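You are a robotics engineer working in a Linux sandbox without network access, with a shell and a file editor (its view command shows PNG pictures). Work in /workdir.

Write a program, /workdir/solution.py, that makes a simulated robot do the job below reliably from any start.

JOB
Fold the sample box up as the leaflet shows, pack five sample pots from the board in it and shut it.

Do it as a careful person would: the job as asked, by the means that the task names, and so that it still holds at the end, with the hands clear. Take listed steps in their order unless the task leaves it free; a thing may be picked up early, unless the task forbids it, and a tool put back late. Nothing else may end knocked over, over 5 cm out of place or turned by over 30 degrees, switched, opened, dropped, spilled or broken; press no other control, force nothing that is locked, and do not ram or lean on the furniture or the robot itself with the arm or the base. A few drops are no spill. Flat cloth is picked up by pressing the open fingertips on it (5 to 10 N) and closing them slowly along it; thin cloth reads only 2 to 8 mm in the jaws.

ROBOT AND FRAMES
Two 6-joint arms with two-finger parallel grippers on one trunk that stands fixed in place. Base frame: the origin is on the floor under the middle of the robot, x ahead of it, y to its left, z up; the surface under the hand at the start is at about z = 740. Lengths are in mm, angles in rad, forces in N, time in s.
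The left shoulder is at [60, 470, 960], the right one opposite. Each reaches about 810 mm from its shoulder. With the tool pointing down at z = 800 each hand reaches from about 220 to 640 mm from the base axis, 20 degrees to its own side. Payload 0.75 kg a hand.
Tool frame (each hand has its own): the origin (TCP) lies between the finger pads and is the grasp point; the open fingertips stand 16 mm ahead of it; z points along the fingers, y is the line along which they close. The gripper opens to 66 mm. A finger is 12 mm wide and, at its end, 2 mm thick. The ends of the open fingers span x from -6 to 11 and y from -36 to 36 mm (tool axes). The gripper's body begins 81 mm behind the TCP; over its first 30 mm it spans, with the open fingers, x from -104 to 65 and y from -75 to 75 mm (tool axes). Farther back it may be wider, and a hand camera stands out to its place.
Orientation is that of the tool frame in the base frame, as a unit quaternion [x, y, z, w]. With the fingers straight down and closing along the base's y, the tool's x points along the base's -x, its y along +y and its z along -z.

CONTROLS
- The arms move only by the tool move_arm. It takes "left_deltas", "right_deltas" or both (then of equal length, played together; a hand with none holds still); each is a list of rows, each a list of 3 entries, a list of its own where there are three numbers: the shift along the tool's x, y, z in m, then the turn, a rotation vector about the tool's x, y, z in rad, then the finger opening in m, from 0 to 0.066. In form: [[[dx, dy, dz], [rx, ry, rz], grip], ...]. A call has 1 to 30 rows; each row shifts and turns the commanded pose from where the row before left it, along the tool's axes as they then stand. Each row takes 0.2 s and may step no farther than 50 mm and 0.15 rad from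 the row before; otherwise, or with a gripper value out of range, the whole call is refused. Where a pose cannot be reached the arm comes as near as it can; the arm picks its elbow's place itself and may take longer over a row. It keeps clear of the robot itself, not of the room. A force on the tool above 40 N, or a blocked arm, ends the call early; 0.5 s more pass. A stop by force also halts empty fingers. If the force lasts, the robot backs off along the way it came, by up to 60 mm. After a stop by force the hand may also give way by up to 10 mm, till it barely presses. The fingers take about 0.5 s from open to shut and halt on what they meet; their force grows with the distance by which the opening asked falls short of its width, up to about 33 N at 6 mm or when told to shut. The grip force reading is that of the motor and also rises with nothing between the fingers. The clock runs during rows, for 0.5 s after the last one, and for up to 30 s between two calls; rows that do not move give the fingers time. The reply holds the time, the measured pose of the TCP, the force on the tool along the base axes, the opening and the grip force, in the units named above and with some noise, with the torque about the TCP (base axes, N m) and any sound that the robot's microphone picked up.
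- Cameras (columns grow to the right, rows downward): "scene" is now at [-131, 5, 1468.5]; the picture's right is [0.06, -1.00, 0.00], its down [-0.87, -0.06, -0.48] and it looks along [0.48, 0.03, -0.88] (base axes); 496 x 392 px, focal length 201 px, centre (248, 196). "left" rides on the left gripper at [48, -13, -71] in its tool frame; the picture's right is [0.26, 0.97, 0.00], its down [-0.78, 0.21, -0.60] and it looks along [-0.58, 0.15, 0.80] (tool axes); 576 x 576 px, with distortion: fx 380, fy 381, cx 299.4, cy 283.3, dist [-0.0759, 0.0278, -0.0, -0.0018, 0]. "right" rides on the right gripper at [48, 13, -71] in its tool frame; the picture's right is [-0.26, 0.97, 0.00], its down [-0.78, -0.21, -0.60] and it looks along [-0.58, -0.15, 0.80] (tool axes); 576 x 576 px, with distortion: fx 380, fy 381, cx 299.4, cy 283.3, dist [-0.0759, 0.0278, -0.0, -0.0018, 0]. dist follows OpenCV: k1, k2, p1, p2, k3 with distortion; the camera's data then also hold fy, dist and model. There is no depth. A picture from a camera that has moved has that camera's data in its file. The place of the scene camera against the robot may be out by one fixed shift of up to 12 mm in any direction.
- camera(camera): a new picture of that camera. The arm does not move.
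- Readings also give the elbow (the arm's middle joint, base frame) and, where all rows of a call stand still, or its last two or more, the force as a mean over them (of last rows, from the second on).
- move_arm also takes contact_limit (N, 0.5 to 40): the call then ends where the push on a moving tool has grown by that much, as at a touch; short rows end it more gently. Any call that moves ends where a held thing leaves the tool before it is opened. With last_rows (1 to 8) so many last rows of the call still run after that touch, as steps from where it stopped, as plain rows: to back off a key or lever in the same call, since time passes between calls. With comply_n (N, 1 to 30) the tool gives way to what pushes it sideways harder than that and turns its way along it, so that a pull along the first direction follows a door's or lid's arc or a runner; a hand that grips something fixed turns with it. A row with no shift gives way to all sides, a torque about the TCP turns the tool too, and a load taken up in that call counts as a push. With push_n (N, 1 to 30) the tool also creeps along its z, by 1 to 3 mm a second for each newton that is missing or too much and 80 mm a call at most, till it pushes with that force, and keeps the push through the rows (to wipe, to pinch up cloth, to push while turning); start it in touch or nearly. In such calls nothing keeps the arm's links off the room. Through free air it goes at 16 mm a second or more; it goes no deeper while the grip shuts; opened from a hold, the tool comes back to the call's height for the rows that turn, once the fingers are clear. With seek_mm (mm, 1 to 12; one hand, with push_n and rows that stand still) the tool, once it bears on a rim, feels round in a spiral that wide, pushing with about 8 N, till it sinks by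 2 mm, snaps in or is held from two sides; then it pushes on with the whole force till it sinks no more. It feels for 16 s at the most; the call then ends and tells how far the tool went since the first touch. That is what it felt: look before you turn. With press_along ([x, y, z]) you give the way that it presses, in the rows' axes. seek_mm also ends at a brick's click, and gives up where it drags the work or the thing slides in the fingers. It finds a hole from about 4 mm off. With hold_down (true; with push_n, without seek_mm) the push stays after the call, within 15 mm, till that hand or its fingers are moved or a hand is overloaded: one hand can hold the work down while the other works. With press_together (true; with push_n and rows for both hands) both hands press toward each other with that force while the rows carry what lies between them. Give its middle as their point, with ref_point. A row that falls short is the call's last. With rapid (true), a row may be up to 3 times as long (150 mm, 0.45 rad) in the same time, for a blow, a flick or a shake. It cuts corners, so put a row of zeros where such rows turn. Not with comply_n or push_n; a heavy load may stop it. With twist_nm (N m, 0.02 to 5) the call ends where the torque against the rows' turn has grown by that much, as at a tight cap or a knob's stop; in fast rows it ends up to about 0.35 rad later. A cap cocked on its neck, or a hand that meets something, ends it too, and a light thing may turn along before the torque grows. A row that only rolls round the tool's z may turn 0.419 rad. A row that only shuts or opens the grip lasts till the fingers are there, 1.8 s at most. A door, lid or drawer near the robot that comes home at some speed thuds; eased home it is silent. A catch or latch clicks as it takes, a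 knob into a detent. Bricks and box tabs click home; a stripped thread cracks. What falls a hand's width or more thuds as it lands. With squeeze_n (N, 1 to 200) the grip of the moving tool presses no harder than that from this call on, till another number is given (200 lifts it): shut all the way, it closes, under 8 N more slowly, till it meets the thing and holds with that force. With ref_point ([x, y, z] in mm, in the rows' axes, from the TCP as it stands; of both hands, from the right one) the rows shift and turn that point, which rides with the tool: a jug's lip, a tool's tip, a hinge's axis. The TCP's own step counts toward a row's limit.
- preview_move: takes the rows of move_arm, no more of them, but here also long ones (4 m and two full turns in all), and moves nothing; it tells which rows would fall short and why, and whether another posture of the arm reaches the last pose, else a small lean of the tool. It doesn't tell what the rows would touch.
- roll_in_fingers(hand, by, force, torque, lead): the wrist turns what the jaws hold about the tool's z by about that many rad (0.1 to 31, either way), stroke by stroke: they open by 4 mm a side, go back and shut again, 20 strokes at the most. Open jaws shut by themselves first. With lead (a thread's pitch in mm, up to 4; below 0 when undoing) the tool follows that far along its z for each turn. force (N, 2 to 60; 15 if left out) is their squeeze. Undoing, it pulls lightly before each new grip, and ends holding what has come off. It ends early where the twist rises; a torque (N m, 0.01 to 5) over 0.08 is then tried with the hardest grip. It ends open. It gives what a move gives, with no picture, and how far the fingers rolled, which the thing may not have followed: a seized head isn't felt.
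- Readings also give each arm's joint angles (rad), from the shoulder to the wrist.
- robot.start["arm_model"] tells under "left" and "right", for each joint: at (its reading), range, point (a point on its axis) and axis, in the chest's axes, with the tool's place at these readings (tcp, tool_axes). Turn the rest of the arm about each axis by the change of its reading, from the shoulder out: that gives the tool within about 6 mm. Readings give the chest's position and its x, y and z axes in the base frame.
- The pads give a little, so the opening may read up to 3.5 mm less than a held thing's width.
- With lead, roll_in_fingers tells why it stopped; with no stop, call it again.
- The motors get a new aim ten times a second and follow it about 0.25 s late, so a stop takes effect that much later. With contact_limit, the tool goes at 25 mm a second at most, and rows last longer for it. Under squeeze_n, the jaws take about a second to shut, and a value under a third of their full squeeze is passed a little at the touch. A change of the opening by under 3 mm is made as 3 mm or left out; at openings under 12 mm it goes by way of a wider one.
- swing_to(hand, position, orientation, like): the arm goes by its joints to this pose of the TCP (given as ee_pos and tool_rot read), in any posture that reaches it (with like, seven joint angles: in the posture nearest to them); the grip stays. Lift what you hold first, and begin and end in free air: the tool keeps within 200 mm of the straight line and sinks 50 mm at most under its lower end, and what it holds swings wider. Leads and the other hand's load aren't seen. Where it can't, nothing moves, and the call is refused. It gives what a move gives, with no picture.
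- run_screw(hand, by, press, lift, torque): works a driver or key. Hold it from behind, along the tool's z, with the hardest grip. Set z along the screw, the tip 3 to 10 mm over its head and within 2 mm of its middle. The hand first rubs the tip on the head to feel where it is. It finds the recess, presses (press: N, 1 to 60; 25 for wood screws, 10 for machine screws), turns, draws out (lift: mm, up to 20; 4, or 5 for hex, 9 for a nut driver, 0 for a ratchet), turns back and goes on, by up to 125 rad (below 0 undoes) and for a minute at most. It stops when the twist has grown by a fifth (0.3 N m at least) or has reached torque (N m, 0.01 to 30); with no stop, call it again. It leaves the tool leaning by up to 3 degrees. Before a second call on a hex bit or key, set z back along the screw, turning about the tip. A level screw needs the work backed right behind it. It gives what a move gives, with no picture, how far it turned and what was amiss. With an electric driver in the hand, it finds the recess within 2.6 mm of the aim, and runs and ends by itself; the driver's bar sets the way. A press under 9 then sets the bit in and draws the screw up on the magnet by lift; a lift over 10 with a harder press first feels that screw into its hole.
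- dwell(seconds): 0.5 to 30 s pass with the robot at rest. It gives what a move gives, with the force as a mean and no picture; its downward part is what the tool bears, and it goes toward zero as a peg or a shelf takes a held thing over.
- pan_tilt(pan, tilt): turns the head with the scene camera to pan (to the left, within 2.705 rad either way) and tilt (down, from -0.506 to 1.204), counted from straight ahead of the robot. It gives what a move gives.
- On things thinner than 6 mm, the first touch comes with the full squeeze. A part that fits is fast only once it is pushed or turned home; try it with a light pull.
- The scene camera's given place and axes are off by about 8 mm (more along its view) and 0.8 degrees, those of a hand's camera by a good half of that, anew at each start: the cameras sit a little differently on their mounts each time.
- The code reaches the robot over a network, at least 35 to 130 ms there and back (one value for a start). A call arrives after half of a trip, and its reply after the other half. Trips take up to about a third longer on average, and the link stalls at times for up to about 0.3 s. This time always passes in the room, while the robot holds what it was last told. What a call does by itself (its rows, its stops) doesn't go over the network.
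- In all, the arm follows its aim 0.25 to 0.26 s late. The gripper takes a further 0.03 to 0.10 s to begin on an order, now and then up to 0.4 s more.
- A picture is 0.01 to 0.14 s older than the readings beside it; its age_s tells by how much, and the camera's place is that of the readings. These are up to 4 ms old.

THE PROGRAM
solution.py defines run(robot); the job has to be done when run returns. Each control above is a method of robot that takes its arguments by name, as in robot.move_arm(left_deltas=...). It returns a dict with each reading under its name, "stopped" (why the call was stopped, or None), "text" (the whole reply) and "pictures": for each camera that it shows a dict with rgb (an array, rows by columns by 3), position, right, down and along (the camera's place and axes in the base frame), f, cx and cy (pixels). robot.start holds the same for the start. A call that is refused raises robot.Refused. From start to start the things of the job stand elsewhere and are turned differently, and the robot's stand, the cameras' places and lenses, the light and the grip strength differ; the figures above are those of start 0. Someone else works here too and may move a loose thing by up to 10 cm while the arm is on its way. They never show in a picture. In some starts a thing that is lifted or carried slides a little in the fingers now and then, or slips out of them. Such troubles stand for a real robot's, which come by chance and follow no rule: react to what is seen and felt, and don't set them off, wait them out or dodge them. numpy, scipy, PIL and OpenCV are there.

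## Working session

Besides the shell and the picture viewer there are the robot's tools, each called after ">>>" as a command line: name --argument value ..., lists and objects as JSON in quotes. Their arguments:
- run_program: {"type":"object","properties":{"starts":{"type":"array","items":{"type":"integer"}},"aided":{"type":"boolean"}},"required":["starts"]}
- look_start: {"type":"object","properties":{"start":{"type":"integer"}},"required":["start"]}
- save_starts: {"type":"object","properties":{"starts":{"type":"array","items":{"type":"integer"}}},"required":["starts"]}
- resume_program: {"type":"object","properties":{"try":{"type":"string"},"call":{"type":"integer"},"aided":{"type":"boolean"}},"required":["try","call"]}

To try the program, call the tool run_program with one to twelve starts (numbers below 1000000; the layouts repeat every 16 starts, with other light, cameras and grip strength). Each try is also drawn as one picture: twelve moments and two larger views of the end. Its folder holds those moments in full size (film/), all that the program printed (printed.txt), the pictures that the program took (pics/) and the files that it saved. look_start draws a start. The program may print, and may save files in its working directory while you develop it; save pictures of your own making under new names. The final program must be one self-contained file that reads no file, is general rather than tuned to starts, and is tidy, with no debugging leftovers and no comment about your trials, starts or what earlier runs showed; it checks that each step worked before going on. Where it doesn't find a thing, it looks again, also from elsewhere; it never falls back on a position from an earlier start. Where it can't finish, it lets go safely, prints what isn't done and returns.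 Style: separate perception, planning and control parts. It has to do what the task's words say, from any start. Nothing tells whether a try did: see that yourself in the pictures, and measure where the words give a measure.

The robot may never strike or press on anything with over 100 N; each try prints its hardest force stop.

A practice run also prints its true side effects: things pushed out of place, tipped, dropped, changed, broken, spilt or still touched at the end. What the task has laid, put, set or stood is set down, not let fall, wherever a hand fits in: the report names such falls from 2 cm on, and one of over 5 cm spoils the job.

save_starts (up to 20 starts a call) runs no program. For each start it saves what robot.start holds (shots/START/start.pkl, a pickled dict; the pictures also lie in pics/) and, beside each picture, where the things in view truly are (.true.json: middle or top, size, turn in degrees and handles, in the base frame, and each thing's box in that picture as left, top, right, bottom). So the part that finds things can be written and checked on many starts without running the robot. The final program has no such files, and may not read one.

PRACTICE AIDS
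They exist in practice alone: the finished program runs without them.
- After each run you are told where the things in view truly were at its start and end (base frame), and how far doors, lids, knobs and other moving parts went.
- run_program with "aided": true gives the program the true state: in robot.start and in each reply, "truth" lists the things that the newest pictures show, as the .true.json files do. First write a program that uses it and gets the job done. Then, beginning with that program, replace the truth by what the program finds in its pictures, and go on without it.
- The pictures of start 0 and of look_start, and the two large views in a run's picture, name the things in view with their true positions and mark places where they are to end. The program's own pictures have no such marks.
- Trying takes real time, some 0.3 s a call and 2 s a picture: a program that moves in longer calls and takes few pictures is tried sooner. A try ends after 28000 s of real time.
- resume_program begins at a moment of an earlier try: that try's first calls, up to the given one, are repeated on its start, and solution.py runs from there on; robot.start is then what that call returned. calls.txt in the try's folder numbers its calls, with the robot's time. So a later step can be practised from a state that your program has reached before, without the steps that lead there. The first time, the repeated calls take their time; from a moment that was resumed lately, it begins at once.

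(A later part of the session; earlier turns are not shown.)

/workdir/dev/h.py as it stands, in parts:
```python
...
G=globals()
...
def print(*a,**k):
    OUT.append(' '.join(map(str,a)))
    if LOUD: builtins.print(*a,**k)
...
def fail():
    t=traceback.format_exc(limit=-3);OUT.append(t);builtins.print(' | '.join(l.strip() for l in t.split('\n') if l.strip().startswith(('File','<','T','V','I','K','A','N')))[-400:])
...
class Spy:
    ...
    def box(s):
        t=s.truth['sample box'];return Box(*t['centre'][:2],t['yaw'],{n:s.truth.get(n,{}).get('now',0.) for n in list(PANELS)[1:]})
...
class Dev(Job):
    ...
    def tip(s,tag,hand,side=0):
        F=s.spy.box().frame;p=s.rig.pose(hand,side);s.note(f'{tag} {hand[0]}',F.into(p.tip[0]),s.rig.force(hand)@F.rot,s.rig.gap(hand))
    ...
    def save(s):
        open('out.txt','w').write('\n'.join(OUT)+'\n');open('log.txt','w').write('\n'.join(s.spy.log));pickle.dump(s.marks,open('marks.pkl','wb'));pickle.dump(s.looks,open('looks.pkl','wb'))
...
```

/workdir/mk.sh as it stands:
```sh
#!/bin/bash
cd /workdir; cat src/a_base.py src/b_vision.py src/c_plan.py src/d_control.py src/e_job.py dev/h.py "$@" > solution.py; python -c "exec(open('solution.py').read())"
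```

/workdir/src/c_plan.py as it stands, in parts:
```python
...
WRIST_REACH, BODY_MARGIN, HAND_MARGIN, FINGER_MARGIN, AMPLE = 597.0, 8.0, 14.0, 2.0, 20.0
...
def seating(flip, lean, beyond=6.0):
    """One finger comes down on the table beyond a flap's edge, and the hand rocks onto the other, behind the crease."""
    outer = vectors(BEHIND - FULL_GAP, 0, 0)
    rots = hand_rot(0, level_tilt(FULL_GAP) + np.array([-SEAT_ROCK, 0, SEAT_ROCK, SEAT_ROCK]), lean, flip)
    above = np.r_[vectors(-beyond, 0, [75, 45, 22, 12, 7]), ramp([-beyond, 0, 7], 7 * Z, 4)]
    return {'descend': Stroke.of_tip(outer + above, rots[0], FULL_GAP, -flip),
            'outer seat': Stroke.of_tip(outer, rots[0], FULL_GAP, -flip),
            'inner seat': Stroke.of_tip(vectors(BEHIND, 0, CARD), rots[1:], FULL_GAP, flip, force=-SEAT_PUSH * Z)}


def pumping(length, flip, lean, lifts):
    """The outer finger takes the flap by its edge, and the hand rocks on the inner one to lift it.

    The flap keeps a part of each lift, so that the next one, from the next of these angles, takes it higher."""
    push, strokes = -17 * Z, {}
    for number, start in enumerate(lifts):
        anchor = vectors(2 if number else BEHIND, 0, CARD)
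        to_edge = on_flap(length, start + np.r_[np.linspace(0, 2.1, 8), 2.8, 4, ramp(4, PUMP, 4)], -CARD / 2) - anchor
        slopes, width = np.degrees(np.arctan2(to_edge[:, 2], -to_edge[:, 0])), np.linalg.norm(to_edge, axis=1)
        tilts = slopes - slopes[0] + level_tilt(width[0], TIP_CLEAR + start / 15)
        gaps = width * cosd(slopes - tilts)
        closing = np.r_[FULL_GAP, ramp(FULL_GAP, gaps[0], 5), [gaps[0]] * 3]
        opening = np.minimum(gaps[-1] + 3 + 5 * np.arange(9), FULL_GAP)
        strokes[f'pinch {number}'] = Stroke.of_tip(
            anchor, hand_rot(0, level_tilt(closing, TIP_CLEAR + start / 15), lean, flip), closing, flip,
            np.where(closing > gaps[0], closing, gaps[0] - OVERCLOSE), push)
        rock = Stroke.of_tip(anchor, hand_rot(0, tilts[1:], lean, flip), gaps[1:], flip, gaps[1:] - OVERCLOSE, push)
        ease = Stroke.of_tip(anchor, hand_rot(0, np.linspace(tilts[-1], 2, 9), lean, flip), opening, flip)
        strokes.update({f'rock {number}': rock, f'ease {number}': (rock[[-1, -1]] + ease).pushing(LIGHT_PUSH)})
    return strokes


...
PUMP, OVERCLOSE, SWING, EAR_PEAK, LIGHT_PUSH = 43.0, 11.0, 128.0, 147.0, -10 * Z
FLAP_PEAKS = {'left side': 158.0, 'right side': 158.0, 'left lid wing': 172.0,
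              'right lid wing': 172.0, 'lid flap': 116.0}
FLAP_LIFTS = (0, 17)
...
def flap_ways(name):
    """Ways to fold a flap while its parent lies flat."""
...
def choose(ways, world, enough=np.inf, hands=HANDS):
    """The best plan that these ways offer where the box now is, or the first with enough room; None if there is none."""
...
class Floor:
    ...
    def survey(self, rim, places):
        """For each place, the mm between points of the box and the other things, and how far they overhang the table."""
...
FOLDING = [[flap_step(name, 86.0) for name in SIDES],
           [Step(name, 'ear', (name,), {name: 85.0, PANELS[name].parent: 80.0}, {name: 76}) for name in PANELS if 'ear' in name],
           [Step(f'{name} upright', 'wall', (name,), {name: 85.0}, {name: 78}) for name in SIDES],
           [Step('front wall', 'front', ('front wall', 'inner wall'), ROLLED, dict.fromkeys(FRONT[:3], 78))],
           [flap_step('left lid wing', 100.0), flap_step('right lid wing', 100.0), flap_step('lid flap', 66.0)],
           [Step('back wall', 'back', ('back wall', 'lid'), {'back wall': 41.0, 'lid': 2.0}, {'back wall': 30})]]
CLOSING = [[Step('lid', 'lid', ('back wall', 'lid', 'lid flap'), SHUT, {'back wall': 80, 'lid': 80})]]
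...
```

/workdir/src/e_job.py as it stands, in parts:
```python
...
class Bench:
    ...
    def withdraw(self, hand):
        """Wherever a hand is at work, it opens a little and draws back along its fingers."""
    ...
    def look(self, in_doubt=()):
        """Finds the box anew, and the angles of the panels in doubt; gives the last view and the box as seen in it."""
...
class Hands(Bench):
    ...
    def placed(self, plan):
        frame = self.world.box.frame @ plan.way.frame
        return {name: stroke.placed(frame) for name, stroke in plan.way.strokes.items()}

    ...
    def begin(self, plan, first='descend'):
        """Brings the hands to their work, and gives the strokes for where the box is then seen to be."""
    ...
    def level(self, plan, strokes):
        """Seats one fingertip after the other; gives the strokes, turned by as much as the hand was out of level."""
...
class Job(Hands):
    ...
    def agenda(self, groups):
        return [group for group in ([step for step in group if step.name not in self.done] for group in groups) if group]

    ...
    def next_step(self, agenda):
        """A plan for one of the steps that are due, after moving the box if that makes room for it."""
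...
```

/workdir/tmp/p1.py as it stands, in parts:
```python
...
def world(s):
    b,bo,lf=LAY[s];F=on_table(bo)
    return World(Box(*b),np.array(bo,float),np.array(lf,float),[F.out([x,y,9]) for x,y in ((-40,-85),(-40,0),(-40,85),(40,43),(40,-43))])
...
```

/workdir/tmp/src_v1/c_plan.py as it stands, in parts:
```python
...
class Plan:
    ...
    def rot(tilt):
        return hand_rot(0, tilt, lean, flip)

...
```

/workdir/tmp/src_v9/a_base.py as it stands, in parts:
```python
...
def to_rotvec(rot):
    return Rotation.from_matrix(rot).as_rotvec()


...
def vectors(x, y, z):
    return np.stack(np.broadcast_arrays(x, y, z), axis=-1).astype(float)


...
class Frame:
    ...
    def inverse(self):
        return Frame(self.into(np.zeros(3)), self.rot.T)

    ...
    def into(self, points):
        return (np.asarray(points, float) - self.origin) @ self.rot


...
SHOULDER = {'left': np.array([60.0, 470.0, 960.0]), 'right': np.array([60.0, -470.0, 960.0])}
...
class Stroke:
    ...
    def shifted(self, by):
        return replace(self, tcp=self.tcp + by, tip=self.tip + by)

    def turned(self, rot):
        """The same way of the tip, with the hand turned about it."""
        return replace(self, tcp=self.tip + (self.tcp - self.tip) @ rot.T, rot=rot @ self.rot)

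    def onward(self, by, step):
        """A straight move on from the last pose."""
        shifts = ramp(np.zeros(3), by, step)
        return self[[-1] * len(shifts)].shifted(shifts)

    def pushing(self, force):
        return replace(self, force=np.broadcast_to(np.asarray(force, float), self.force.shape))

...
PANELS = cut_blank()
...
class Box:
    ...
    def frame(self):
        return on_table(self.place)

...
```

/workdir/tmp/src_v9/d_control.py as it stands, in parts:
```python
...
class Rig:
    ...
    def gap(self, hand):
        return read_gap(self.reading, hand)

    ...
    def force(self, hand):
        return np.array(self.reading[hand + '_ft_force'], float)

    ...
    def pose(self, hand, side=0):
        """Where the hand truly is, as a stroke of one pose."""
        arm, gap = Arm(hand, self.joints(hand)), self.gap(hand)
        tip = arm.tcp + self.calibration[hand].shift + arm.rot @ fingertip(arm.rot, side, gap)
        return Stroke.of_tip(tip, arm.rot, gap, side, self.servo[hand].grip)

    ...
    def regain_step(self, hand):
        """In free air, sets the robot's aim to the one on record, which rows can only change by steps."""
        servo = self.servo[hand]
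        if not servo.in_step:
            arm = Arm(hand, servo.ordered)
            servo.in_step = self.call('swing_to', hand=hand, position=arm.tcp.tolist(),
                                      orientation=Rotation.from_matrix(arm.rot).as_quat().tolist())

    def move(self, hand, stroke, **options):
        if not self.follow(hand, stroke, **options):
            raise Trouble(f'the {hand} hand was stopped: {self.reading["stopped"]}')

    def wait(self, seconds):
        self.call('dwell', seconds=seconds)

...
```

>>> run_program --starts '[0,6,8]' --aided true

```text
start 0: the program ran to its end; ended at 582 s after 282 calls; force stops 2, the hardest at 40 N; side effects: sample box on the floor; picture: runs/100_start0/film.png
truly, at the start (base frame, mm): sample box middle [409.0, 206.0, 741.0], turned -19.0 degrees; sample pot middle [424.0, -297.0, 761.0], turned -157.0 degrees; sample box inside top [409.0, 208.0, 743.0], turned -19.0 degrees; sample pot middle [445.0, -215.0, 761.0], turned 169.0 degrees; sample pot middle [357.0, -236.0, 761.0], turned -174.0 degrees; sample pot middle [467.0, -133.0, 761.0], turned 135.0 degrees; sample pot middle [378.0, -154.0, 761.0], turned 152.0 degrees; board middle [406.0, -205.0, 744.0], turned 165.0 degrees; sample box inner wall middle [360.0, 60.0, 741.0], turned to -0.0 degrees (shut 90.0, open 0.0); sample box left front ear middle [258.0, 151.0, 741.0], turned to -0.0 degrees (shut 90.0, open 0.0); sample box wall top middle [369.0, 86.0, 741.0], turned to -0.0 degrees (shut 90.0, open 0.0); sample box front wall middle [377.0, 112.0, 741.0], turned to -0.0 degrees (shut 90.0, open 0.0); sample box left side middle [289.0, 246.0, 741.0], turned to 0.0 degrees (shut 90.0, open 0.0);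 sample box right front ear middle [497.0, 71.0, 741.0], turned to -0.0 degrees (shut 90.0, open 0.0); sample box right side middle [529.0, 166.0, 741.0], turned to 0.0 degrees (shut 90.0, open 0.0); sample box left back ear middle [321.0, 339.0, 741.0], turned to 0.0 degrees (shut 90.0, open 0.0)
truly, at the end (base frame, mm): sample box middle [-32.0, 590.0, 2.0], turned 178.0 degrees; sample pot middle [424.0, -297.0, 761.0], turned -157.0 degrees; sample box inside top [-32.0, 591.0, 0.0], turned 178.0 degrees; sample pot middle [445.0, -215.0, 761.0], turned 169.0 degrees; sample pot middle [357.0, -236.0, 761.0], turned -174.0 degrees; sample pot middle [467.0, -133.0, 761.0], turned 135.0 degrees; sample pot middle [378.0, -154.0, 761.0], turned 152.0 degrees; board middle [406.0, -205.0, 744.0], turned 165.0 degrees
truly, parts that move: sample box inner wall turns from 90 (shut) to 0 (open) degrees: -0 at the start, -0 to -0 on the way, -0 at the end; sample box left front ear turns from 90 (shut) to 0 (open) degrees: -0 at the start, -0 to -0 on the way, -0 at the end; sample box wall top turns from 90 (shut) to 0 (open) degrees: -0 at the start, -0 to -0 on the way, -0 at the end; sample box front wall turns from 90 (shut) to 0 (open) degrees: -0 at the start, -0 to 0.2 on the way, 0 at the end; sample box left side turns from 90 (shut) to 0 (open) degrees: 0 at the start, 0 to 0 on the way, 0 at the end; sample box right front ear turns from 90 (shut) to 0 (open) degrees: -0 at the start, -0 to 0.1 on the way, 0 at the end; sample box right side turns from 90 (shut) to 0 (open) degrees: 0 at the start, 0 to 8.3 on the way, 0.3 at the end; sample box left back ear turns from 90 (shut) to 0 (open) degrees: 0 at the start, 0 to 0 on the way, 0 at the end
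Traceback (most recent call last): | File "solution.py", line 2658, in run | File "solution.py", line 2076, in look | <run_path>.Trouble: the box is not to be seen as it should be

start 6: the program ran to its end; ended at 550 s after 271 calls; force stops 1, the hardest at 40 N; side effects: none; picture: runs/100_start6/film.png
truly, at the start (base frame, mm): sample box middle [370.0, 232.0, 741.0], turned -65.0 degrees; sample pot middle [491.0, -49.0, 761.0], turned -165.0 degrees; sample box inside top [371.0, 233.0, 743.0], turned -65.0 degrees; sample pot middle [404.0, -22.0, 761.0], turned 178.0 degrees; sample pot middle [506.0, -132.0, 761.0], turned -131.0 degrees; sample pot middle [420.0, -105.0, 761.0], turned -148.0 degrees; sample pot middle [475.0, 35.0, 761.0], turned 161.0 degrees; sample box right front ear middle [333.0, 76.0, 741.0], turned to -0.0 degrees (shut 90.0, open 0.0); sample box front wall middle [280.0, 190.0, 741.0], turned to -0.0 degrees (shut 90.0, open 0.0); sample box wall top middle [255.0, 178.0, 741.0], turned to -0.0 degrees (shut 90.0, open 0.0); sample box inner wall middle [230.0, 167.0, 741.0], turned to -0.0 degrees (shut 90.0, open 0.0); sample box right side middle [424.0, 118.0, 741.0], turned to 0.0 degrees (shut 90.0, open 0.0); sample box left front ear middle [225.0, 304.0, 741.0], turned to -0.0 degrees (shut 90.0, open 0.0); sample box right back ear middle [512.0, 161.0, 741.0], turned to 0.0 degrees (shut 90.0, open 0.0); sample box back wall middle [459.0, 275.0, 741.0], turned to -0.0 degrees (shut 90.0, open 0.0); sample box left side middle [316.0, 346.0, 741.0], turned to 0.0 degrees (shut 90.0, open 0.0)
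truly, at the end (base frame, mm): sample box middle [414.0, 374.0, 742.0], turned -76.0 degrees; sample pot middle [491.0, -49.0, 761.0], turned -165.0 degrees; sample box inside top [416.0, 374.0, 743.0], turned -76.0 degrees; sample pot middle [404.0, -22.0, 761.0], turned 178.0 degrees; sample pot middle [506.0, -132.0, 761.0], turned -131.0 degrees; sample pot middle [420.0, -105.0, 761.0], turned -148.0 degrees; sample pot middle [475.0, 35.0, 761.0], turned 161.0 degrees; sample box front wall middle [319.0, 349.0, 742.0], turned to 0.0 degrees (shut 90.0, open 0.0); sample box left side middle [383.0, 496.0, 742.0], turned to 0.2 degrees (shut 90.0, open 0.0); sample box back wall middle [510.0, 399.0, 742.0], turned to 0.0 degrees (shut 90.0, open 0.0); sample box wall top middle [292.0, 342.0, 742.0], turned to -0.0 degrees (shut 90.0, open 0.0); sample box left front ear middle [286.0, 471.0, 742.0], turned to 0.1 degrees (shut 90.0, open 0.0); sample box left back ear middle [478.0, 521.0, 742.0], turned to 0.1 degrees (shut 90.0, open 0.0); sample box inner wall middle [265.0, 336.0, 742.0], turned to -0.0 degrees (shut 90.0, open 0.0); sample box right side middle [446.0, 252.0, 742.0], turned to 0.0 degrees (shut 90.0, open 0.0); sample box right front ear middle [349.0, 227.0, 742.0], turned to 0.0 degrees (shut 90.0, open 0.0)
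truly, parts that move: sample box right front ear turns from 90 (shut) to 0 (open) degrees: -0 at the start, -0 to 0.1 on the way, 0 at the end; sample box front wall turns from 90 (shut) to 0 (open) degrees: -0 at the start, -0 to 0.1 on the way, 0 at the end; sample box wall top turns from 90 (shut) to 0 (open) degrees: -0 at the start, -0 to -0 on the way, -0 at the end; sample box inner wall turns from 90 (shut) to 0 (open) degrees: -0 at the start, -0 to -0 on the way, -0 at the end; sample box right side turns from 90 (shut) to 0 (open) degrees: 0 at the start, 0 to 9.9 on the way, 0 at the end; sample box left front ear turns from 90 (shut) to 0 (open) degrees: -0 at the start, -0 to 0.1 on the way, 0.1 at the end; sample box right back ear turns from 90 (shut) to 0 (open) degrees: 0 at the start, 0 to 0.1 on the way, 0 at the end; sample box back wall turns from 90 (shut) to 0 (open) degrees: -0 at the start, -0 to -0 on the way, 0 at the end

start 8: the program ran to its end; ended at 558 s after 270 calls; force stops 0; side effects: none; picture: runs/100_start8/film.png
truly, at the start (base frame, mm): sample box middle [294.0, 197.0, 741.0], turned -63.0 degrees; sample pot middle [339.0, -145.0, 761.0], turned -89.0 degrees; sample box inside top [296.0, 197.0, 743.0], turned -63.0 degrees; sample pot middle [490.0, -148.0, 761.0], turned -38.0 degrees; sample pot middle [417.0, -192.0, 761.0], turned -72.0 degrees; sample pot middle [412.0, -101.0, 761.0], turned -55.0 degrees; sample pot middle [485.0, -57.0, 761.0], turned -21.0 degrees; sample box back wall middle [383.0, 241.0, 741.0], turned to -0.0 degrees (shut 90.0, open 0.0); sample box right back ear middle [439.0, 128.0, 741.0], turned to 0.0 degrees (shut 90.0, open 0.0); sample box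 right side middle [351.0, 84.0, 741.0], turned to 0.0 degrees (shut 90.0, open 0.0); board middle [433.0, -136.0, 744.0], turned -59.0 degrees; sample box lid middle [466.0, 283.0, 741.0], turned to -0.0 degrees (shut 90.0, open 0.0); sample box right lid wing middle [521.0, 181.0, 741.0], turned to 0.0 degrees (shut 90.0, open 0.0); sample box front wall middle [206.0, 153.0, 741.0], turned to -0.0 degrees (shut 90.0, open 0.0); sample box right front ear middle [261.0, 39.0, 741.0], turned to -0.0 degrees (shut 90.0, open 0.0); sample box left back ear middle [326.0, 353.0, 741.0], turned to 0.0 degrees (shut 90.0, open 0.0)
truly, at the end (base frame, mm): sample box middle [219.0, 363.0, 742.0], turned -49.0 degrees; sample pot middle [339.0, -145.0, 761.0], turned -89.0 degrees; sample box inside top [220.0, 364.0, 743.0], turned -49.0 degrees; sample pot middle [490.0, -148.0, 761.0], turned -38.0 degrees; sample pot middle [417.0, -192.0, 761.0], turned -72.0 degrees; sample pot middle [412.0, -101.0, 761.0], turned -55.0 degrees; sample pot middle [485.0, -57.0, 761.0], turned -21.0 degrees; sample box right side middle [302.0, 268.0, 742.0], turned to 1.0 degrees (shut 90.0, open 0.0); sample box right front ear middle [226.0, 202.0, 742.0], turned to 0.0 degrees (shut 90.0, open 0.0); sample box right back ear middle [375.0, 332.0, 742.0], turned to 0.0 degrees (shut 90.0, open 0.0); sample box front wall middle [144.0, 298.0, 742.0], turned to 0.0 degrees (shut 90.0, open 0.0); sample box wall top middle [123.0, 279.0, 742.0], turned to -0.0 degrees (shut 90.0, open 0.0); sample box back wall middle [293.0, 428.0, 742.0], turned to -0.0 degrees (shut 90.0, open 0.0); sample box inner wall middle [103.0, 261.0, 742.0], turned to 0.0 degrees (shut 90.0, open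 0.0); sample box right lid wing middle [442.0, 404.0, 742.0], turned to 0.1 degrees (shut 90.0, open 0.0); sample box left side middle [136.0, 458.0, 742.0], turned to 0.0 degrees (shut 90.0, open 0.0)
truly, parts that move: sample box back wall turns from 90 (shut) to 0 (open) degrees: -0 at the start, -0.1 to -0 on the way, -0 at the end; sample box right back ear turns from 90 (shut) to 0 (open) degrees: 0 at the start, 0 to 0.1 on the way, 0 at the end; sample box right side turns from 90 (shut) to 0 (open) degrees: 0 at the start, 0 to 8.2 on the way, 1 at the end; sample box lid turns from 90 (shut) to 0 (open) degrees: -0 at the start, -0 to 0.1 on the way, 0 at the end; sample box right lid wing turns from 90 (shut) to 0 (open) degrees: 0 at the start, 0 to 8.1 on the way, 0.1 at the end; sample box front wall turns from 90 (shut) to 0 (open) degrees: -0 at the start, -0 to 0.1 on the way, 0 at the end; sample box right front ear turns from 90 (shut) to 0 (open) degrees: -0 at the start, -0 to -0 on the way, 0 at the end; sample box left back ear turns from 90 (shut) to 0 (open) degrees: 0 at the start, 0 to 0 on the way, 0 at the end
```

```bash
cd /workdir && for r in runs/100*; do echo $r; cut -c1-130 $r/out.txt | grep  "##\| c " ; done
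```

```text
runs/100_start0
## right side left 1 -24.0 rest 0.0 from shoulder [-432.   86.]
   c -0.5 sq  8 | clear  0.0  0.2 inner  5.1 outer  1.3 | gap  -3.3  -4.6 ang  6.9 F  -8  8 moved -0.6
   c  0.0 sq  8 | clear  0.1  0.6 inner  6.7 outer  1.5 | gap  -1.9  -2.3 ang  7.6 F  -6 14 moved -3.2
   c  0.5 sq  8 | clear  0.3  0.7 inner  7.6 outer  1.6 | gap  -1.0  -1.6 ang  8.0 F  -5 13 moved -2.1
   c  1.0 sq  8 | clear  0.3  0.9 inner  7.2 outer  1.7 | gap  -1.6  -1.9 ang  8.3 F  -5 11 moved -0.9
   c  1.5 sq  8 | clear  0.9  1.2 inner  5.3 outer  1.1 | gap  -2.9  -2.9 ang  7.7 F  -4  9 moved  0.9
   c  2.0 sq  8 | clear  1.1  1.6 inner  6.6 outer  1.8 | gap  -2.2  -2.5 ang  8.3 F  -3 11 moved  0.0
   c  2.5 sq  8 | clear  1.6  2.0 inner  7.2 outer  1.5 | gap  -1.2 -10.8 ang  0.7 F  -2 14 moved  0.0
   c  3.2 sq  8 | clear  2.0  3.1 inner  6.9 outer  1.7 | gap  -1.8 -10.8 ang  0.0 F  -4 10 moved  0.0
   c -0.5 sq 12 | clear  0.0  0.3 inner  6.1 outer  1.4 | gap  -2.3  -9.9 ang  7.0 F  -7 10 moved -3.5
   c  0.0 sq 12 | clear  0.1  0.6 inner  4.7 outer  1.3 | gap  -3.6  -8.9 ang  7.8 F  -5 11 moved -1.2
   c  0.5 sq 12 | clear  0.4  0.7 inner  5.7 outer  1.5 | gap  -2.9  -9.5 ang  7.6 F  -5 10 moved  0.0
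   c  1.0 sq 12 | clear  0.4  1.1 inner  5.4 outer  1.7 | gap  -3.3 -10.2 ang  7.6 F  -4  8 moved -0.9
   c  1.5 sq 12 | clear  0.9  1.5 inner  6.1 outer  2.0 | gap  -2.9 -11.8 ang  0.0 F  -6 11 moved  0.0
   c  2.0 sq 12 | clear  1.8  2.3 inner  4.4 outer  1.6 | gap  -4.2 -11.7 ang  0.0 F  -4 11 moved  0.0
   c  2.5 sq 12 | clear  1.8  2.7 inner  5.6 outer  1.4 | gap  -2.8 -12.1 ang  0.0 F  -3 12 moved  0.0
   c  3.2 sq 12 | clear  2.4  3.2 inner  5.9 outer  6.7 | gap  -7.8 -10.4 ang  0.0 F   1 12 moved -0.9
   c -0.5 sq 16 | clear -0.2  0.4 inner -0.9 outer  0.9 | gap  -8.9  -9.2 ang  6.5 F  -6 12 moved  1.3
   c  0.0 sq 16 | clear  0.1  0.8 inner -1.3 outer  1.2 | gap  -9.5  -9.5 ang  7.2 F  -6 11 moved  0.4
   c  1.0 sq 16 | clear  0.4  1.5 inner -0.8 outer  0.6 | gap  -8.5  -9.5 ang  7.4 F  -4  7 moved  3.6
   c  1.5 sq 16 | clear  0.6  2.0 inner -0.2 outer  1.6 | gap  -8.9  -9.2 ang  7.7 F  -4  8 moved  2.6
   c  2.0 sq 16 | clear  1.7  2.6 inner -2.4 outer  0.7 | gap -10.1 -11.7 ang -0.0 F  -5 12 moved  3.5
   c  2.5 sq 16 | clear  1.7  2.8 inner -0.1 outer  2.7 | gap  -9.8 -10.4 ang  0.0 F  -4  8 moved  1.3
   c  3.2 sq 16 | clear  2.2  3.4 inner -1.2 outer  3.0 | gap -11.1 -11.1 ang -0.0 F  -2  8 moved  2.8
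## right lid wing left 1 -12.0 rest -1.3 from shoulder [-292. -208.]
   c -0.5 sq  8 | clear -0.5  0.0 inner  2.0 outer -4.3 | gap  -0.8  -9.4 ang  6.2 F  -7  9 moved  0.5
   c  0.0 sq  8 | clear -4.5 -2.4 inner -0.3 outer -4.6 | gap  -2.5 -12.1 ang  0.0 F  -8 10 moved -3.7
   c  0.5 sq  8 | clear -0.0  0.3 inner  7.4 outer  1.9 | gap  -1.5  -4.8 ang  6.9 F  -0  9 moved  0.0
   c  1.0 sq  8 | clear  0.4  0.9 inner  8.2 outer  1.3 | gap  -0.2  -0.5 ang  7.7 F  -2  9 moved  0.0
   c  2.0 sq  8 | clear -4.0 -1.1 inner -4.4 outer -0.9 | gap -10.4 -10.4 ang -0.2 F  -0 -1 moved  4.5
   c  2.5 sq  8 | clear  2.0  2.2 inner  1.2 outer  0.2 | gap  -6.0 -11.0 ang  0.0 F   0  6 moved  4.8
   c  3.2 sq  8 | clear  2.7  3.1 inner  7.6 outer  6.3 | gap  -5.7 -10.6 ang  0.0 F  -1 10 moved -0.8
   c -0.5 sq 12 | clear -0.4 -0.0 inner  6.3 outer  1.4 | gap  -2.1  -9.7 ang  6.1 F  -4  6 moved -4.2
   c  0.0 sq 12 | clear -0.3  0.2 inner  5.6 outer  0.4 | gap  -1.8  -9.4 ang  7.0 F  -3  9 moved -0.8
   c  0.5 sq 12 | clear  0.0  0.4 inner  3.8 outer  3.1 | gap  -6.4 -11.4 ang  0.0 F   0  4 moved  1.7
   c  1.0 sq 12 | clear  1.1  0.9 inner  5.8 outer  2.5 | gap  -3.8  -7.8 ang  7.5 F  -1 12 moved  0.8
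   c  1.5 sq 12 | clear  1.5  1.5 inner  5.6 outer  3.3 | gap  -4.8 -11.4 ang  0.0 F  -1 12 moved  0.0
   c  2.0 sq 12 | clear  1.3  1.7 inner  7.5 outer  3.2 | gap  -2.8 -11.4 ang  0.0 F  -1 11 moved  0.0
   c  2.5 sq 12 | clear  2.6  2.6 inner  6.0 outer  1.4 | gap  -2.4 -11.3 ang  0.0 F  -1 11 moved  0.0
   c  3.2 sq 12 | clear  2.9  3.1 inner  7.0 outer  6.3 | gap  -6.3 -11.3 ang  0.0 F  -0 11 moved -0.8
   c -0.5 sq 16 | clear -0.5  0.4 inner  1.3 outer  3.7 | gap  -9.4  -9.7 ang  6.1 F  -5  7 moved -2.6
   c  0.0 sq 16 | clear -0.4  0.5 inner -1.5 outer  1.6 | gap -10.1 -10.4 ang  0.0 F  -2  3 moved  3.1
   c  0.5 sq 16 | clear -0.1  1.0 inner -0.2 outer  2.4 | gap  -9.7 -10.7 ang  0.0 F  -1  3 moved  1.4
   c  1.0 sq 16 | clear  0.4  1.4 inner  0.2 outer  3.5 | gap -10.4 -11.4 ang  0.0 F  -2  3 moved  0.8
   c  1.5 sq 16 | clear  1.3  1.8 inner -1.8 outer  1.5 | gap -10.4 -11.1 ang  0.0 F  -3  9 moved  4.7
   c  2.0 sq 16 | clear  1.8  2.1 inner  0.6 outer  3.2 | gap  -9.7 -11.4 ang  0.0 F  -3  5 moved  0.8
   c  2.5 sq 16 | clear  2.0  2.9 inner  0.1 outer  3.4 | gap -10.3 -11.3 ang  0.0 F  -2  6 moved  0.0
   c  3.2 sq 16 | clear  2.4  2.9 inner -1.9 outer  2.4 | gap -11.3 -12.0 ang  0.0 F  -0  6 moved  4.3
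runs/100_start6
## right side left 1 -0.0 rest 0.0 from shoulder [-363. -258.]
   c -0.5 sq  8 | clear -0.2 -0.1 inner  4.2 outer  0.8 | gap  -3.6  -7.1 ang  6.5 F  -6 11 moved -1.9
   c  0.0 sq  8 | clear -0.3  0.1 inner  6.3 outer  0.0 | gap  -0.8  -1.1 ang  8.1 F  -3 12 moved -2.2
   c  0.5 sq  8 | clear -0.0  0.3 inner  7.7 outer  0.4 | gap   0.3   0.3 ang  8.2 F  -2 15 moved  0.0
   c  1.0 sq  8 | clear  0.3  0.6 inner  7.6 outer -0.0 | gap   0.6   0.3 ang  8.6 F  -3 10 moved  0.0
   c  1.5 sq  8 | clear  1.3  1.7 inner  6.0 outer  0.5 | gap  -1.5  -9.5 ang  0.0 F  -6  9 moved  0.0
   c  2.0 sq  8 | clear  1.6  1.8 inner  9.4 outer  0.7 | gap   1.8 -10.8 ang  0.0 F  -3 11 moved -0.9
   c  2.5 sq  8 | clear  2.1  2.6 inner  2.2 outer  0.1 | gap  -4.9 -11.5 ang -0.0 F  -0  1 moved  0.9
   c  3.2 sq  8 | clear  2.7  2.9 inner  7.3 outer  8.3 | gap  -8.0 -10.8 ang  0.0 F   1 13 moved -1.9
   c -0.5 sq 12 | clear -0.4 -0.1 inner  4.2 outer  0.1 | gap  -2.9  -6.0 ang  7.3 F  -7 12 moved -2.2
   c  0.0 sq 12 | clear -0.3 -0.1 inner  9.5 outer  0.5 | gap   2.0   1.7 ang  8.1 F  -5 10 moved -2.2
   c  0.5 sq 12 | clear  0.2  0.2 inner  7.9 outer  1.0 | gap  -0.1  -0.4 ang  8.3 F  -3 13 moved -0.9
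   c  1.0 sq 12 | clear  0.7  0.4 inner  8.0 outer -0.1 | gap   1.0   0.6 ang  9.9 F   1 14 moved  0.0
   c  1.5 sq 12 | clear  1.2  1.4 inner  6.3 outer  0.1 | gap  -0.8 -11.3 ang  1.2 F  -4 12 moved  0.0
   c  2.0 sq 12 | clear  1.6  2.1 inner  1.8 outer  0.7 | gap  -5.9 -11.2 ang -0.0 F  -3  3 moved  2.1
   c  2.5 sq 12 | clear  2.2  2.3 inner  5.5 outer  0.2 | gap  -1.7 -11.2 ang  0.0 F  -4 12 moved  0.0
   c  3.2 sq 12 | clear  2.5  2.8 inner  9.3 outer 11.0 | gap  -8.7 -11.5 ang  0.0 F   2 11 moved -2.2
   c -0.5 sq 16 | clear -0.5  0.2 inner -3.0 outer -0.1 | gap  -9.9  -9.9 ang  6.6 F  -4 10 moved  2.2
   c  0.0 sq 16 | clear -0.2  0.3 inner -0.2 outer  0.2 | gap  -7.4  -7.8 ang  7.6 F  -7 11 moved  1.9
   c  0.5 sq 16 | clear  0.1  0.9 inner -1.7 outer  0.4 | gap  -9.2  -9.2 ang  7.1 F  -5 11 moved  2.3
   c  1.0 sq 16 | clear  0.7  1.3 inner -4.0 outer -0.1 | gap -10.9 -11.6 ang -0.0 F  -2  8 moved  2.8
   c  1.5 sq 16 | clear  1.2  1.8 inner -2.0 outer  0.1 | gap  -9.2 -11.3 ang -0.0 F  -3  7 moved  3.7
   c  2.0 sq 16 | clear  1.8  2.1 inner -2.5 outer -0.4 | gap  -9.1 -10.8 ang -0.0 F  -4  6 moved  2.2
   c  2.5 sq 16 | clear  2.4  2.7 inner  1.7 outer  6.2 | gap -11.5 -11.5 ang  0.0 F  -4  8 moved  0.0
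   c  3.2 sq 16 | clear  2.5  3.0 inner  6.5 outer 10.0 | gap -10.5 -10.8 ang  0.0 F  -1 12 moved -2.2
## left side left -1 -0.0 rest 0.2 from shoulder [-14. 316.]
   c  0.0 sq  8 | clear  0.1  0.1 inner  3.7 outer  0.2 | gap  -3.6 -12.0 ang  0.7 F  -4 21 moved -5.1
   c  0.5 sq  8 | clear  0.3  0.6 inner  6.1 outer  1.3 | gap  -2.2  -9.9 ang  0.8 F  -2 19 moved -1.0
   c  1.0 sq  8 | clear  1.1  1.0 inner  6.5 outer  0.9 | gap  -1.5  -1.8 ang  8.5 F  -1 19 moved  0.0
   c  1.5 sq  8 | clear  1.9  1.6 inner  5.1 outer  0.5 | gap  -2.5 -10.9 ang  1.0 F   0 18 moved  0.0
   c  2.0 sq  8 | clear  1.7  1.7 inner  6.6 outer  0.3 | gap  -0.7  -1.4 ang  6.8 F   0 20 moved  0.0
   c  2.5 sq  8 | clear  2.3  2.1 inner  6.2 outer  0.6 | gap  -1.4  -9.8 ang  0.7 F  -0 19 moved -1.0
   c  3.2 sq  8 | clear  2.9  2.9 inner  7.5 outer  5.7 | gap  -5.2  -9.8 ang  0.0 F   1 21 moved -1.0
   c -0.5 sq 12 | clear -0.2  0.1 inner  3.7 outer -1.2 | gap  -2.2  -3.9 ang  7.7 F  -6 34 moved -8.2
   c  0.0 sq 12 | clear -0.0  0.3 inner  4.0 outer  0.6 | gap  -3.6 -11.3 ang  0.9 F  -2 17 moved -5.1
   c  0.5 sq 12 | clear  0.4  0.3 inner  6.0 outer  0.4 | gap  -1.5  -9.2 ang  0.3 F  -0 20 moved  0.0
   c  1.0 sq 12 | clear  1.0  0.9 inner  6.9 outer  0.3 | gap  -0.4  -0.8 ang  9.2 F   0 26 moved  0.0
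   c  1.5 sq 12 | clear  1.2  1.4 inner  7.2 outer  1.2 | gap  -1.1 -11.6 ang  0.9 F  -2 15 moved -1.0
   c  2.0 sq 12 | clear  2.1  2.1 inner  5.4 outer  1.2 | gap  -2.8  -3.5 ang  6.9 F  -1 26 moved  0.0
   c  2.5 sq 12 | clear  2.2  2.4 inner  6.0 outer  1.1 | gap  -2.1 -10.5 ang  0.1 F  -0 21 moved -1.0
   c  3.2 sq 12 | clear  2.8  3.0 inner  5.1 outer  9.3 | gap -11.2 -11.5 ang  0.0 F   1 15 moved -2.0
   c -0.5 sq 16 | clear -0.4  0.2 inner -3.9 outer  0.4 | gap -11.3 -11.3 ang  0.0 F  -6 20 moved -5.1
   c  0.0 sq 16 | clear  0.1  0.2 inner  4.0 outer  1.3 | gap  -4.3 -10.9 ang  0.5 F  -2 18 moved -2.0
   c  0.5 sq 16 | clear  0.7  0.5 inner  3.3 outer  0.5 | gap  -4.3  -9.5 ang  6.4 F  -1 20 moved -1.0
   c  1.0 sq 16 | clear  1.0  1.2 inner -1.5 outer  0.6 | gap  -9.2  -9.5 ang  6.9 F  -2 12 moved  0.0
   c  1.5 sq 16 | clear  1.8  1.6 inner  0.5 outer  0.6 | gap  -7.1 -11.3 ang  0.0 F  -1 16 moved -1.0
   c  2.0 sq 16 | clear  1.6  1.7 inner  4.9 outer  0.7 | gap  -2.8 -10.8 ang  1.2 F  -2 20 moved -2.0
   c  2.5 sq 16 | clear  2.3  2.3 inner  5.3 outer  0.7 | gap  -2.4  -9.8 ang  0.0 F  -1 22 moved -1.1
   c  3.2 sq 16 | clear  3.1  3.2 inner  6.6 outer  9.4 | gap  -9.8 -10.5 ang  0.0 F   0 22 moved -2.0
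runs/100_start8
## right side left 1 -12.0 rest 1.1 from shoulder [-419. -101.]
   c -0.5 sq  8 | clear -0.4 -0.0 inner  6.4 outer  0.5 | gap  -1.2  -1.4 ang  7.5 F  -7 12 moved -2.7
   c  0.0 sq  8 | clear  0.1  0.2 inner  6.5 outer  0.5 | gap  -1.0  -1.2 ang  8.0 F  -5 14 moved -0.0
   c  0.5 sq  8 | clear  0.7  0.7 inner  1.9 outer  0.6 | gap  -5.8  -6.0 ang  6.8 F  -4 18 moved  0.9
   c  1.0 sq  8 | clear  0.9  0.8 inner  4.3 outer  1.2 | gap  -4.0  -4.3 ang  7.5 F  -1 18 moved  0.0
   c  1.5 sq  8 | clear  1.9  1.4 inner  3.8 outer  1.0 | gap  -4.3 -10.0 ang  1.1 F  -1 20 moved  0.0
   c  2.0 sq  8 | clear  2.4  1.9 inner  4.2 outer  0.9 | gap  -3.7  -9.7 ang  0.0 F  -2 18 moved  0.0
   c  2.5 sq  8 | clear  2.6  2.5 inner  3.6 outer  5.8 | gap  -9.2 -10.8 ang  0.0 F  -0 10 moved -0.9
   c  3.2 sq  8 | clear  2.8  2.8 inner  6.8 outer  8.8 | gap  -9.0 -11.2 ang  0.0 F  -1 14 moved -2.2
   c -0.5 sq 12 | clear -0.2 -0.0 inner  5.1 outer  0.6 | gap  -2.5  -7.3 ang  7.2 F  -6 10 moved -2.7
   c  0.0 sq 12 | clear -0.2 -0.2 inner  6.0 outer  1.2 | gap  -2.3  -8.2 ang  7.2 F  -4 14 moved -0.9
   c  0.5 sq 12 | clear  1.1  0.8 inner  1.3 outer  1.1 | gap  -6.9  -7.1 ang  6.7 F  -1 17 moved  0.9
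   c  1.0 sq 12 | clear  1.1  1.2 inner  3.2 outer  0.4 | gap  -4.3  -8.4 ang  7.3 F  -2 15 moved  0.0
   c  1.5 sq 12 | clear  1.4  1.3 inner  6.3 outer  1.3 | gap  -2.1 -10.4 ang  0.8 F  -1 15 moved -0.9
   c  2.0 sq 12 | clear  2.0  2.0 inner  4.6 outer  1.3 | gap  -3.7  -9.2 ang  0.0 F  -0 18 moved -0.9
   c  2.5 sq 12 | clear  2.0  2.5 inner  3.9 outer  6.6 | gap  -9.7 -11.2 ang  0.0 F   2 11 moved -1.3
   c  3.2 sq 12 | clear  3.2  3.1 inner  3.7 outer  6.6 | gap  -9.9 -10.3 ang  0.1 F   2 18 moved -0.9
   c -0.5 sq 16 | clear -0.6 -0.2 inner  3.1 outer  1.2 | gap  -5.1  -5.4 ang  7.5 F  -2 20 moved -2.2
   c  0.0 sq 16 | clear -0.0  0.7 inner -1.5 outer  0.5 | gap  -9.1  -9.1 ang  7.1 F  -6  8 moved  2.7
   c  0.5 sq 16 | clear  0.1  1.1 inner  0.8 outer  0.9 | gap  -7.1  -7.3 ang  8.2 F  -7  9 moved -0.4
   c  1.0 sq 16 | clear  0.9  0.8 inner  3.9 outer  1.1 | gap  -4.3  -8.2 ang  7.3 F  -1 16 moved  0.0
   c  1.5 sq 16 | clear  1.6  1.7 inner -0.8 outer  1.2 | gap  -9.1 -11.1 ang  0.0 F  -4 13 moved  1.1
   c  2.0 sq 16 | clear  2.5  2.1 inner  1.8 outer  0.9 | gap  -6.1 -10.5 ang  0.0 F  -2 17 moved  0.0
   c  2.5 sq 16 | clear  2.5  2.6 inner  3.6 outer  6.5 | gap  -9.9 -11.2 ang  0.0 F   1 14 moved -2.2
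   c  3.2 sq 16 | clear  2.8  2.9 inner  6.0 outer  9.1 | gap -10.1 -10.8 ang  0.0 F   1 15 moved -2.2
## right lid wing left 1 -0.0 rest 0.1 from shoulder [-302. -354.]
   c -0.5 sq  8 | clear -0.1  0.0 inner  4.3 outer -0.2 | gap  -2.5  -2.7 ang  7.3 F  -5 11 moved -4.7
   c  0.0 sq  8 | clear  0.3  0.3 inner  2.6 outer  0.1 | gap  -4.5  -4.7 ang  7.2 F  -2 13 moved  0.0
   c  0.5 sq  8 | clear  1.0  0.8 inner  1.7 outer  0.7 | gap  -6.0  -6.0 ang  6.8 F  -1 14 moved  0.0
   c  1.0 sq  8 | clear  0.9  1.2 inner  3.8 outer  0.5 | gap  -3.8  -4.2 ang  7.0 F  -3 15 moved -0.3
   c  1.5 sq  8 | clear  1.8  1.9 inner -0.4 outer -0.4 | gap  -7.1 -11.1 ang  0.0 F   1 14 moved  1.0
   c  2.0 sq  8 | clear  2.4  2.2 inner  2.8 outer -0.9 | gap  -3.4  -9.5 ang  0.1 F   1 15 moved  0.0
   c  2.5 sq  8 | clear  2.9  2.8 inner -0.9 outer  0.4 | gap  -8.3 -10.3 ang  0.0 F  -0 14 moved  0.0
   c  3.2 sq  8 | clear  3.5  3.3 inner  1.1 outer  3.3 | gap  -9.2 -11.8 ang  0.1 F   1 14 moved -1.0
   c -0.5 sq 12 | clear  0.1  0.1 inner  1.6 outer -1.7 | gap  -3.8  -4.0 ang  7.1 F  -4 12 moved -1.2
   c  0.0 sq 12 | clear  0.0  0.4 inner  0.8 outer  0.1 | gap  -6.4  -6.7 ang  7.1 F  -2 13 moved  0.0
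   c  0.5 sq 12 | clear  0.8  0.9 inner  4.2 outer -2.8 | gap  -0.1  -0.3 ang  8.1 F  -2 12 moved  0.0
   c  1.0 sq 12 | clear  1.1  1.4 inner  3.6 outer  0.3 | gap  -3.8  -4.0 ang  6.9 F  -2 12 moved -0.3
   c  1.5 sq 12 | clear  2.2  2.0 inner -0.4 outer -1.7 | gap  -5.8 -10.8 ang  0.0 F  -1 13 moved  0.0
   c  2.0 sq 12 | clear  2.2  2.3 inner  1.8 outer -0.8 | gap  -4.5 -10.6 ang  0.0 F  -3 14 moved -1.2
   c  2.5 sq 12 | clear  2.5  2.6 inner  3.0 outer -0.1 | gap  -3.9 -10.1 ang  0.1 F   0 15 moved -1.0
   c  3.2 sq 12 | clear  3.3  3.1 inner  2.3 outer  5.4 | gap -10.1 -10.3 ang  0.2 F   2 15 moved -0.3
   c -0.5 sq 16 | clear -0.1  0.2 inner  0.3 outer -1.1 | gap  -5.6  -5.8 ang  7.1 F  -7 11 moved -3.2
   c  0.0 sq 16 | clear  0.7  0.6 inner  2.4 outer -0.4 | gap  -4.2  -6.0 ang  7.2 F  -3 12 moved -1.2
   c  0.5 sq 16 | clear  0.7  1.0 inner  0.5 outer -0.9 | gap  -5.6  -5.8 ang  7.1 F  -5 11 moved -1.2
   c  1.0 sq 16 | clear  1.2  1.7 inner  1.7 outer -0.3 | gap  -5.1  -6.2 ang  7.4 F  -2 10 moved -1.5
   c  1.5 sq 16 | clear  1.9  2.2 inner -1.5 outer -2.6 | gap  -6.0 -11.3 ang  0.0 F  -4 12 moved  0.0
   c  2.0 sq 16 | clear  2.1  2.4 inner -0.2 outer -1.1 | gap  -6.2 -11.5 ang  0.1 F  -1 11 moved -1.2
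   c  2.5 sq 16 | clear  2.8  2.8 inner  0.5 outer  3.4 | gap  -9.9 -10.7 ang  0.0 F  -1 14 moved -1.2
   c  3.2 sq 16 | clear  3.7  3.2 inner  1.5 outer  4.6 | gap -10.1 -10.3 ang  0.1 F  -0 15 moved -1.2
```

```bash
cd /workdir && cat > dev/x13.py <<'EOF'
ALL=[]
T=[(c,sq,H) for c in (.1,.6) for sq,H in ((8,0),(8,5),(10,5),(6,5),(8,9),(10.5,9))]
def run(robot):
    j=Dev(robot);rig=j.rig;j.quiet=True
    try:
        j.survey();rng=np.random.default_rng(int(abs(j.world.box.x)))
        j.next_step(j.agenda([*FOLDING,*CLOSING]));count=0
        for name in ('left side','lid flap','right side','left lid wing','right lid wing'):
            plan=choose(flap_ways(name),j.world,AMPLE-5)
            if not plan or plan.merit<2 or count>=3: continue
            count+=1
            hand=plan.hand;L=PANELS[name].length
            r0=plan.way.strokes['outer seat'].rot[0];flip=int(np.sign(r0[0,1]));lean=float(np.round(np.degrees(np.arcsin(-r0[1,2]))))
            st0=j.begin(plan);st=j.level(plan,st0);R=st['outer seat'].rot[0]@st0['outer seat'].rot[0].T
            F=j.world.box.frame@plan.way.frame;ax=F.rot[:,1];t0=j.spy.box().frame@plan.way.frame
            def ang(): return round(j.spy.truth[name]['now'],1)
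            def clear(Fn):
                o,i=(rig.pose(hand,s).tip[0] for s in (-flip,flip));bias=to_rotvec(R)@ax
                return o[2]-i[2]+3-bias*rig.gap(hand),Fn.into(i)[0],Fn.into(o)[0]+L
            out=[]
            def trial(c,sq,H,P=17):
                G['TIP_CLEAR']=c;s=pumping(L,flip,lean,(0,))
                now=j.spy.box().frame@plan.way.frame;Fn=F@t0.inverse()@now;x0=now.origin
                pinch,rock=(s[k].pushing(-P*Z+H*X) for k in ('pinch 0','rock 0'));rock=rock[:11];g0=pinch.gap[-1]
                pinch=pinch[:-3].pushing(-P*Z)+pinch[-3:]
                pinch,rock=(k.placed(Fn).turned(R) for k in (pinch,rock))
                up=s['ease 0'][-1].placed(Fn).turned(R);a0=ang()
                try:
                    rig.move(hand,up.pushing(0).shifted(4*Z)+up[[0,0]]+pinch,squeeze_n=sq);g1=rig.gap(hand)-g0;f=rig.force(hand)@F.rot
                    now=j.spy.box().frame@plan.way.frame;c1=clear(F@t0.inverse()@now)
                    rig.move(hand,rock);rig.wait(.5);g2=rig.gap(hand)-g0;an=ang();f2=rig.force(hand)@F.rot
                    now=j.spy.box().frame@plan.way.frame;mv=(F.rot.T@(now.origin-x0))[0]
                    rig.move(hand,replace(rock[[10,8,6,6]],grip=np.array([g0-9,g0-9,g0+3,g0+3])).pushing(-3*Z).shifted(vectors(0,0,[0,0,0,6]))+up[[0,0]].pushing(0).shifted(8*Z))
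                    out.append((c,sq,H,a0,*c1,g1,g2,an,f[0],f[2],f2[0],f2[2],mv));return True
                except Trouble:
                    j.withdraw(hand);rig.regain_step(hand)
            for k in rng.permutation(len(T)):
                if not trial(*T[k]): break
            d=F.rot.T@(F.origin-SHOULDER[hand])
            ALL.extend((name,*d[:2])+o for o in out)
            print('##',name,hand,flip,lean,'rest',ang(),'from shoulder',d[:2].round())
            for o in sorted(out,key=lambda o:(o[2],o[1],o[0])): print('   c %3.1f sq %2d H %d a0 %3.1f| clear %4.1f inner %4.1f outer %4.1f | gap %5.1f %5.1f ang %4.1f F %3.0f %2.0f, %3.0f %2.0f moved %4.1f'%o)
            now=rig.pose(hand);rig.move(hand,now.onward(70*Z,20));j.look()
    except Exception: fail()
    finally: j.save();pickle.dump(ALL,open('all.pkl','wb'))
EOF
./mk.sh dev/x13.py
```

```text
(no output)
```

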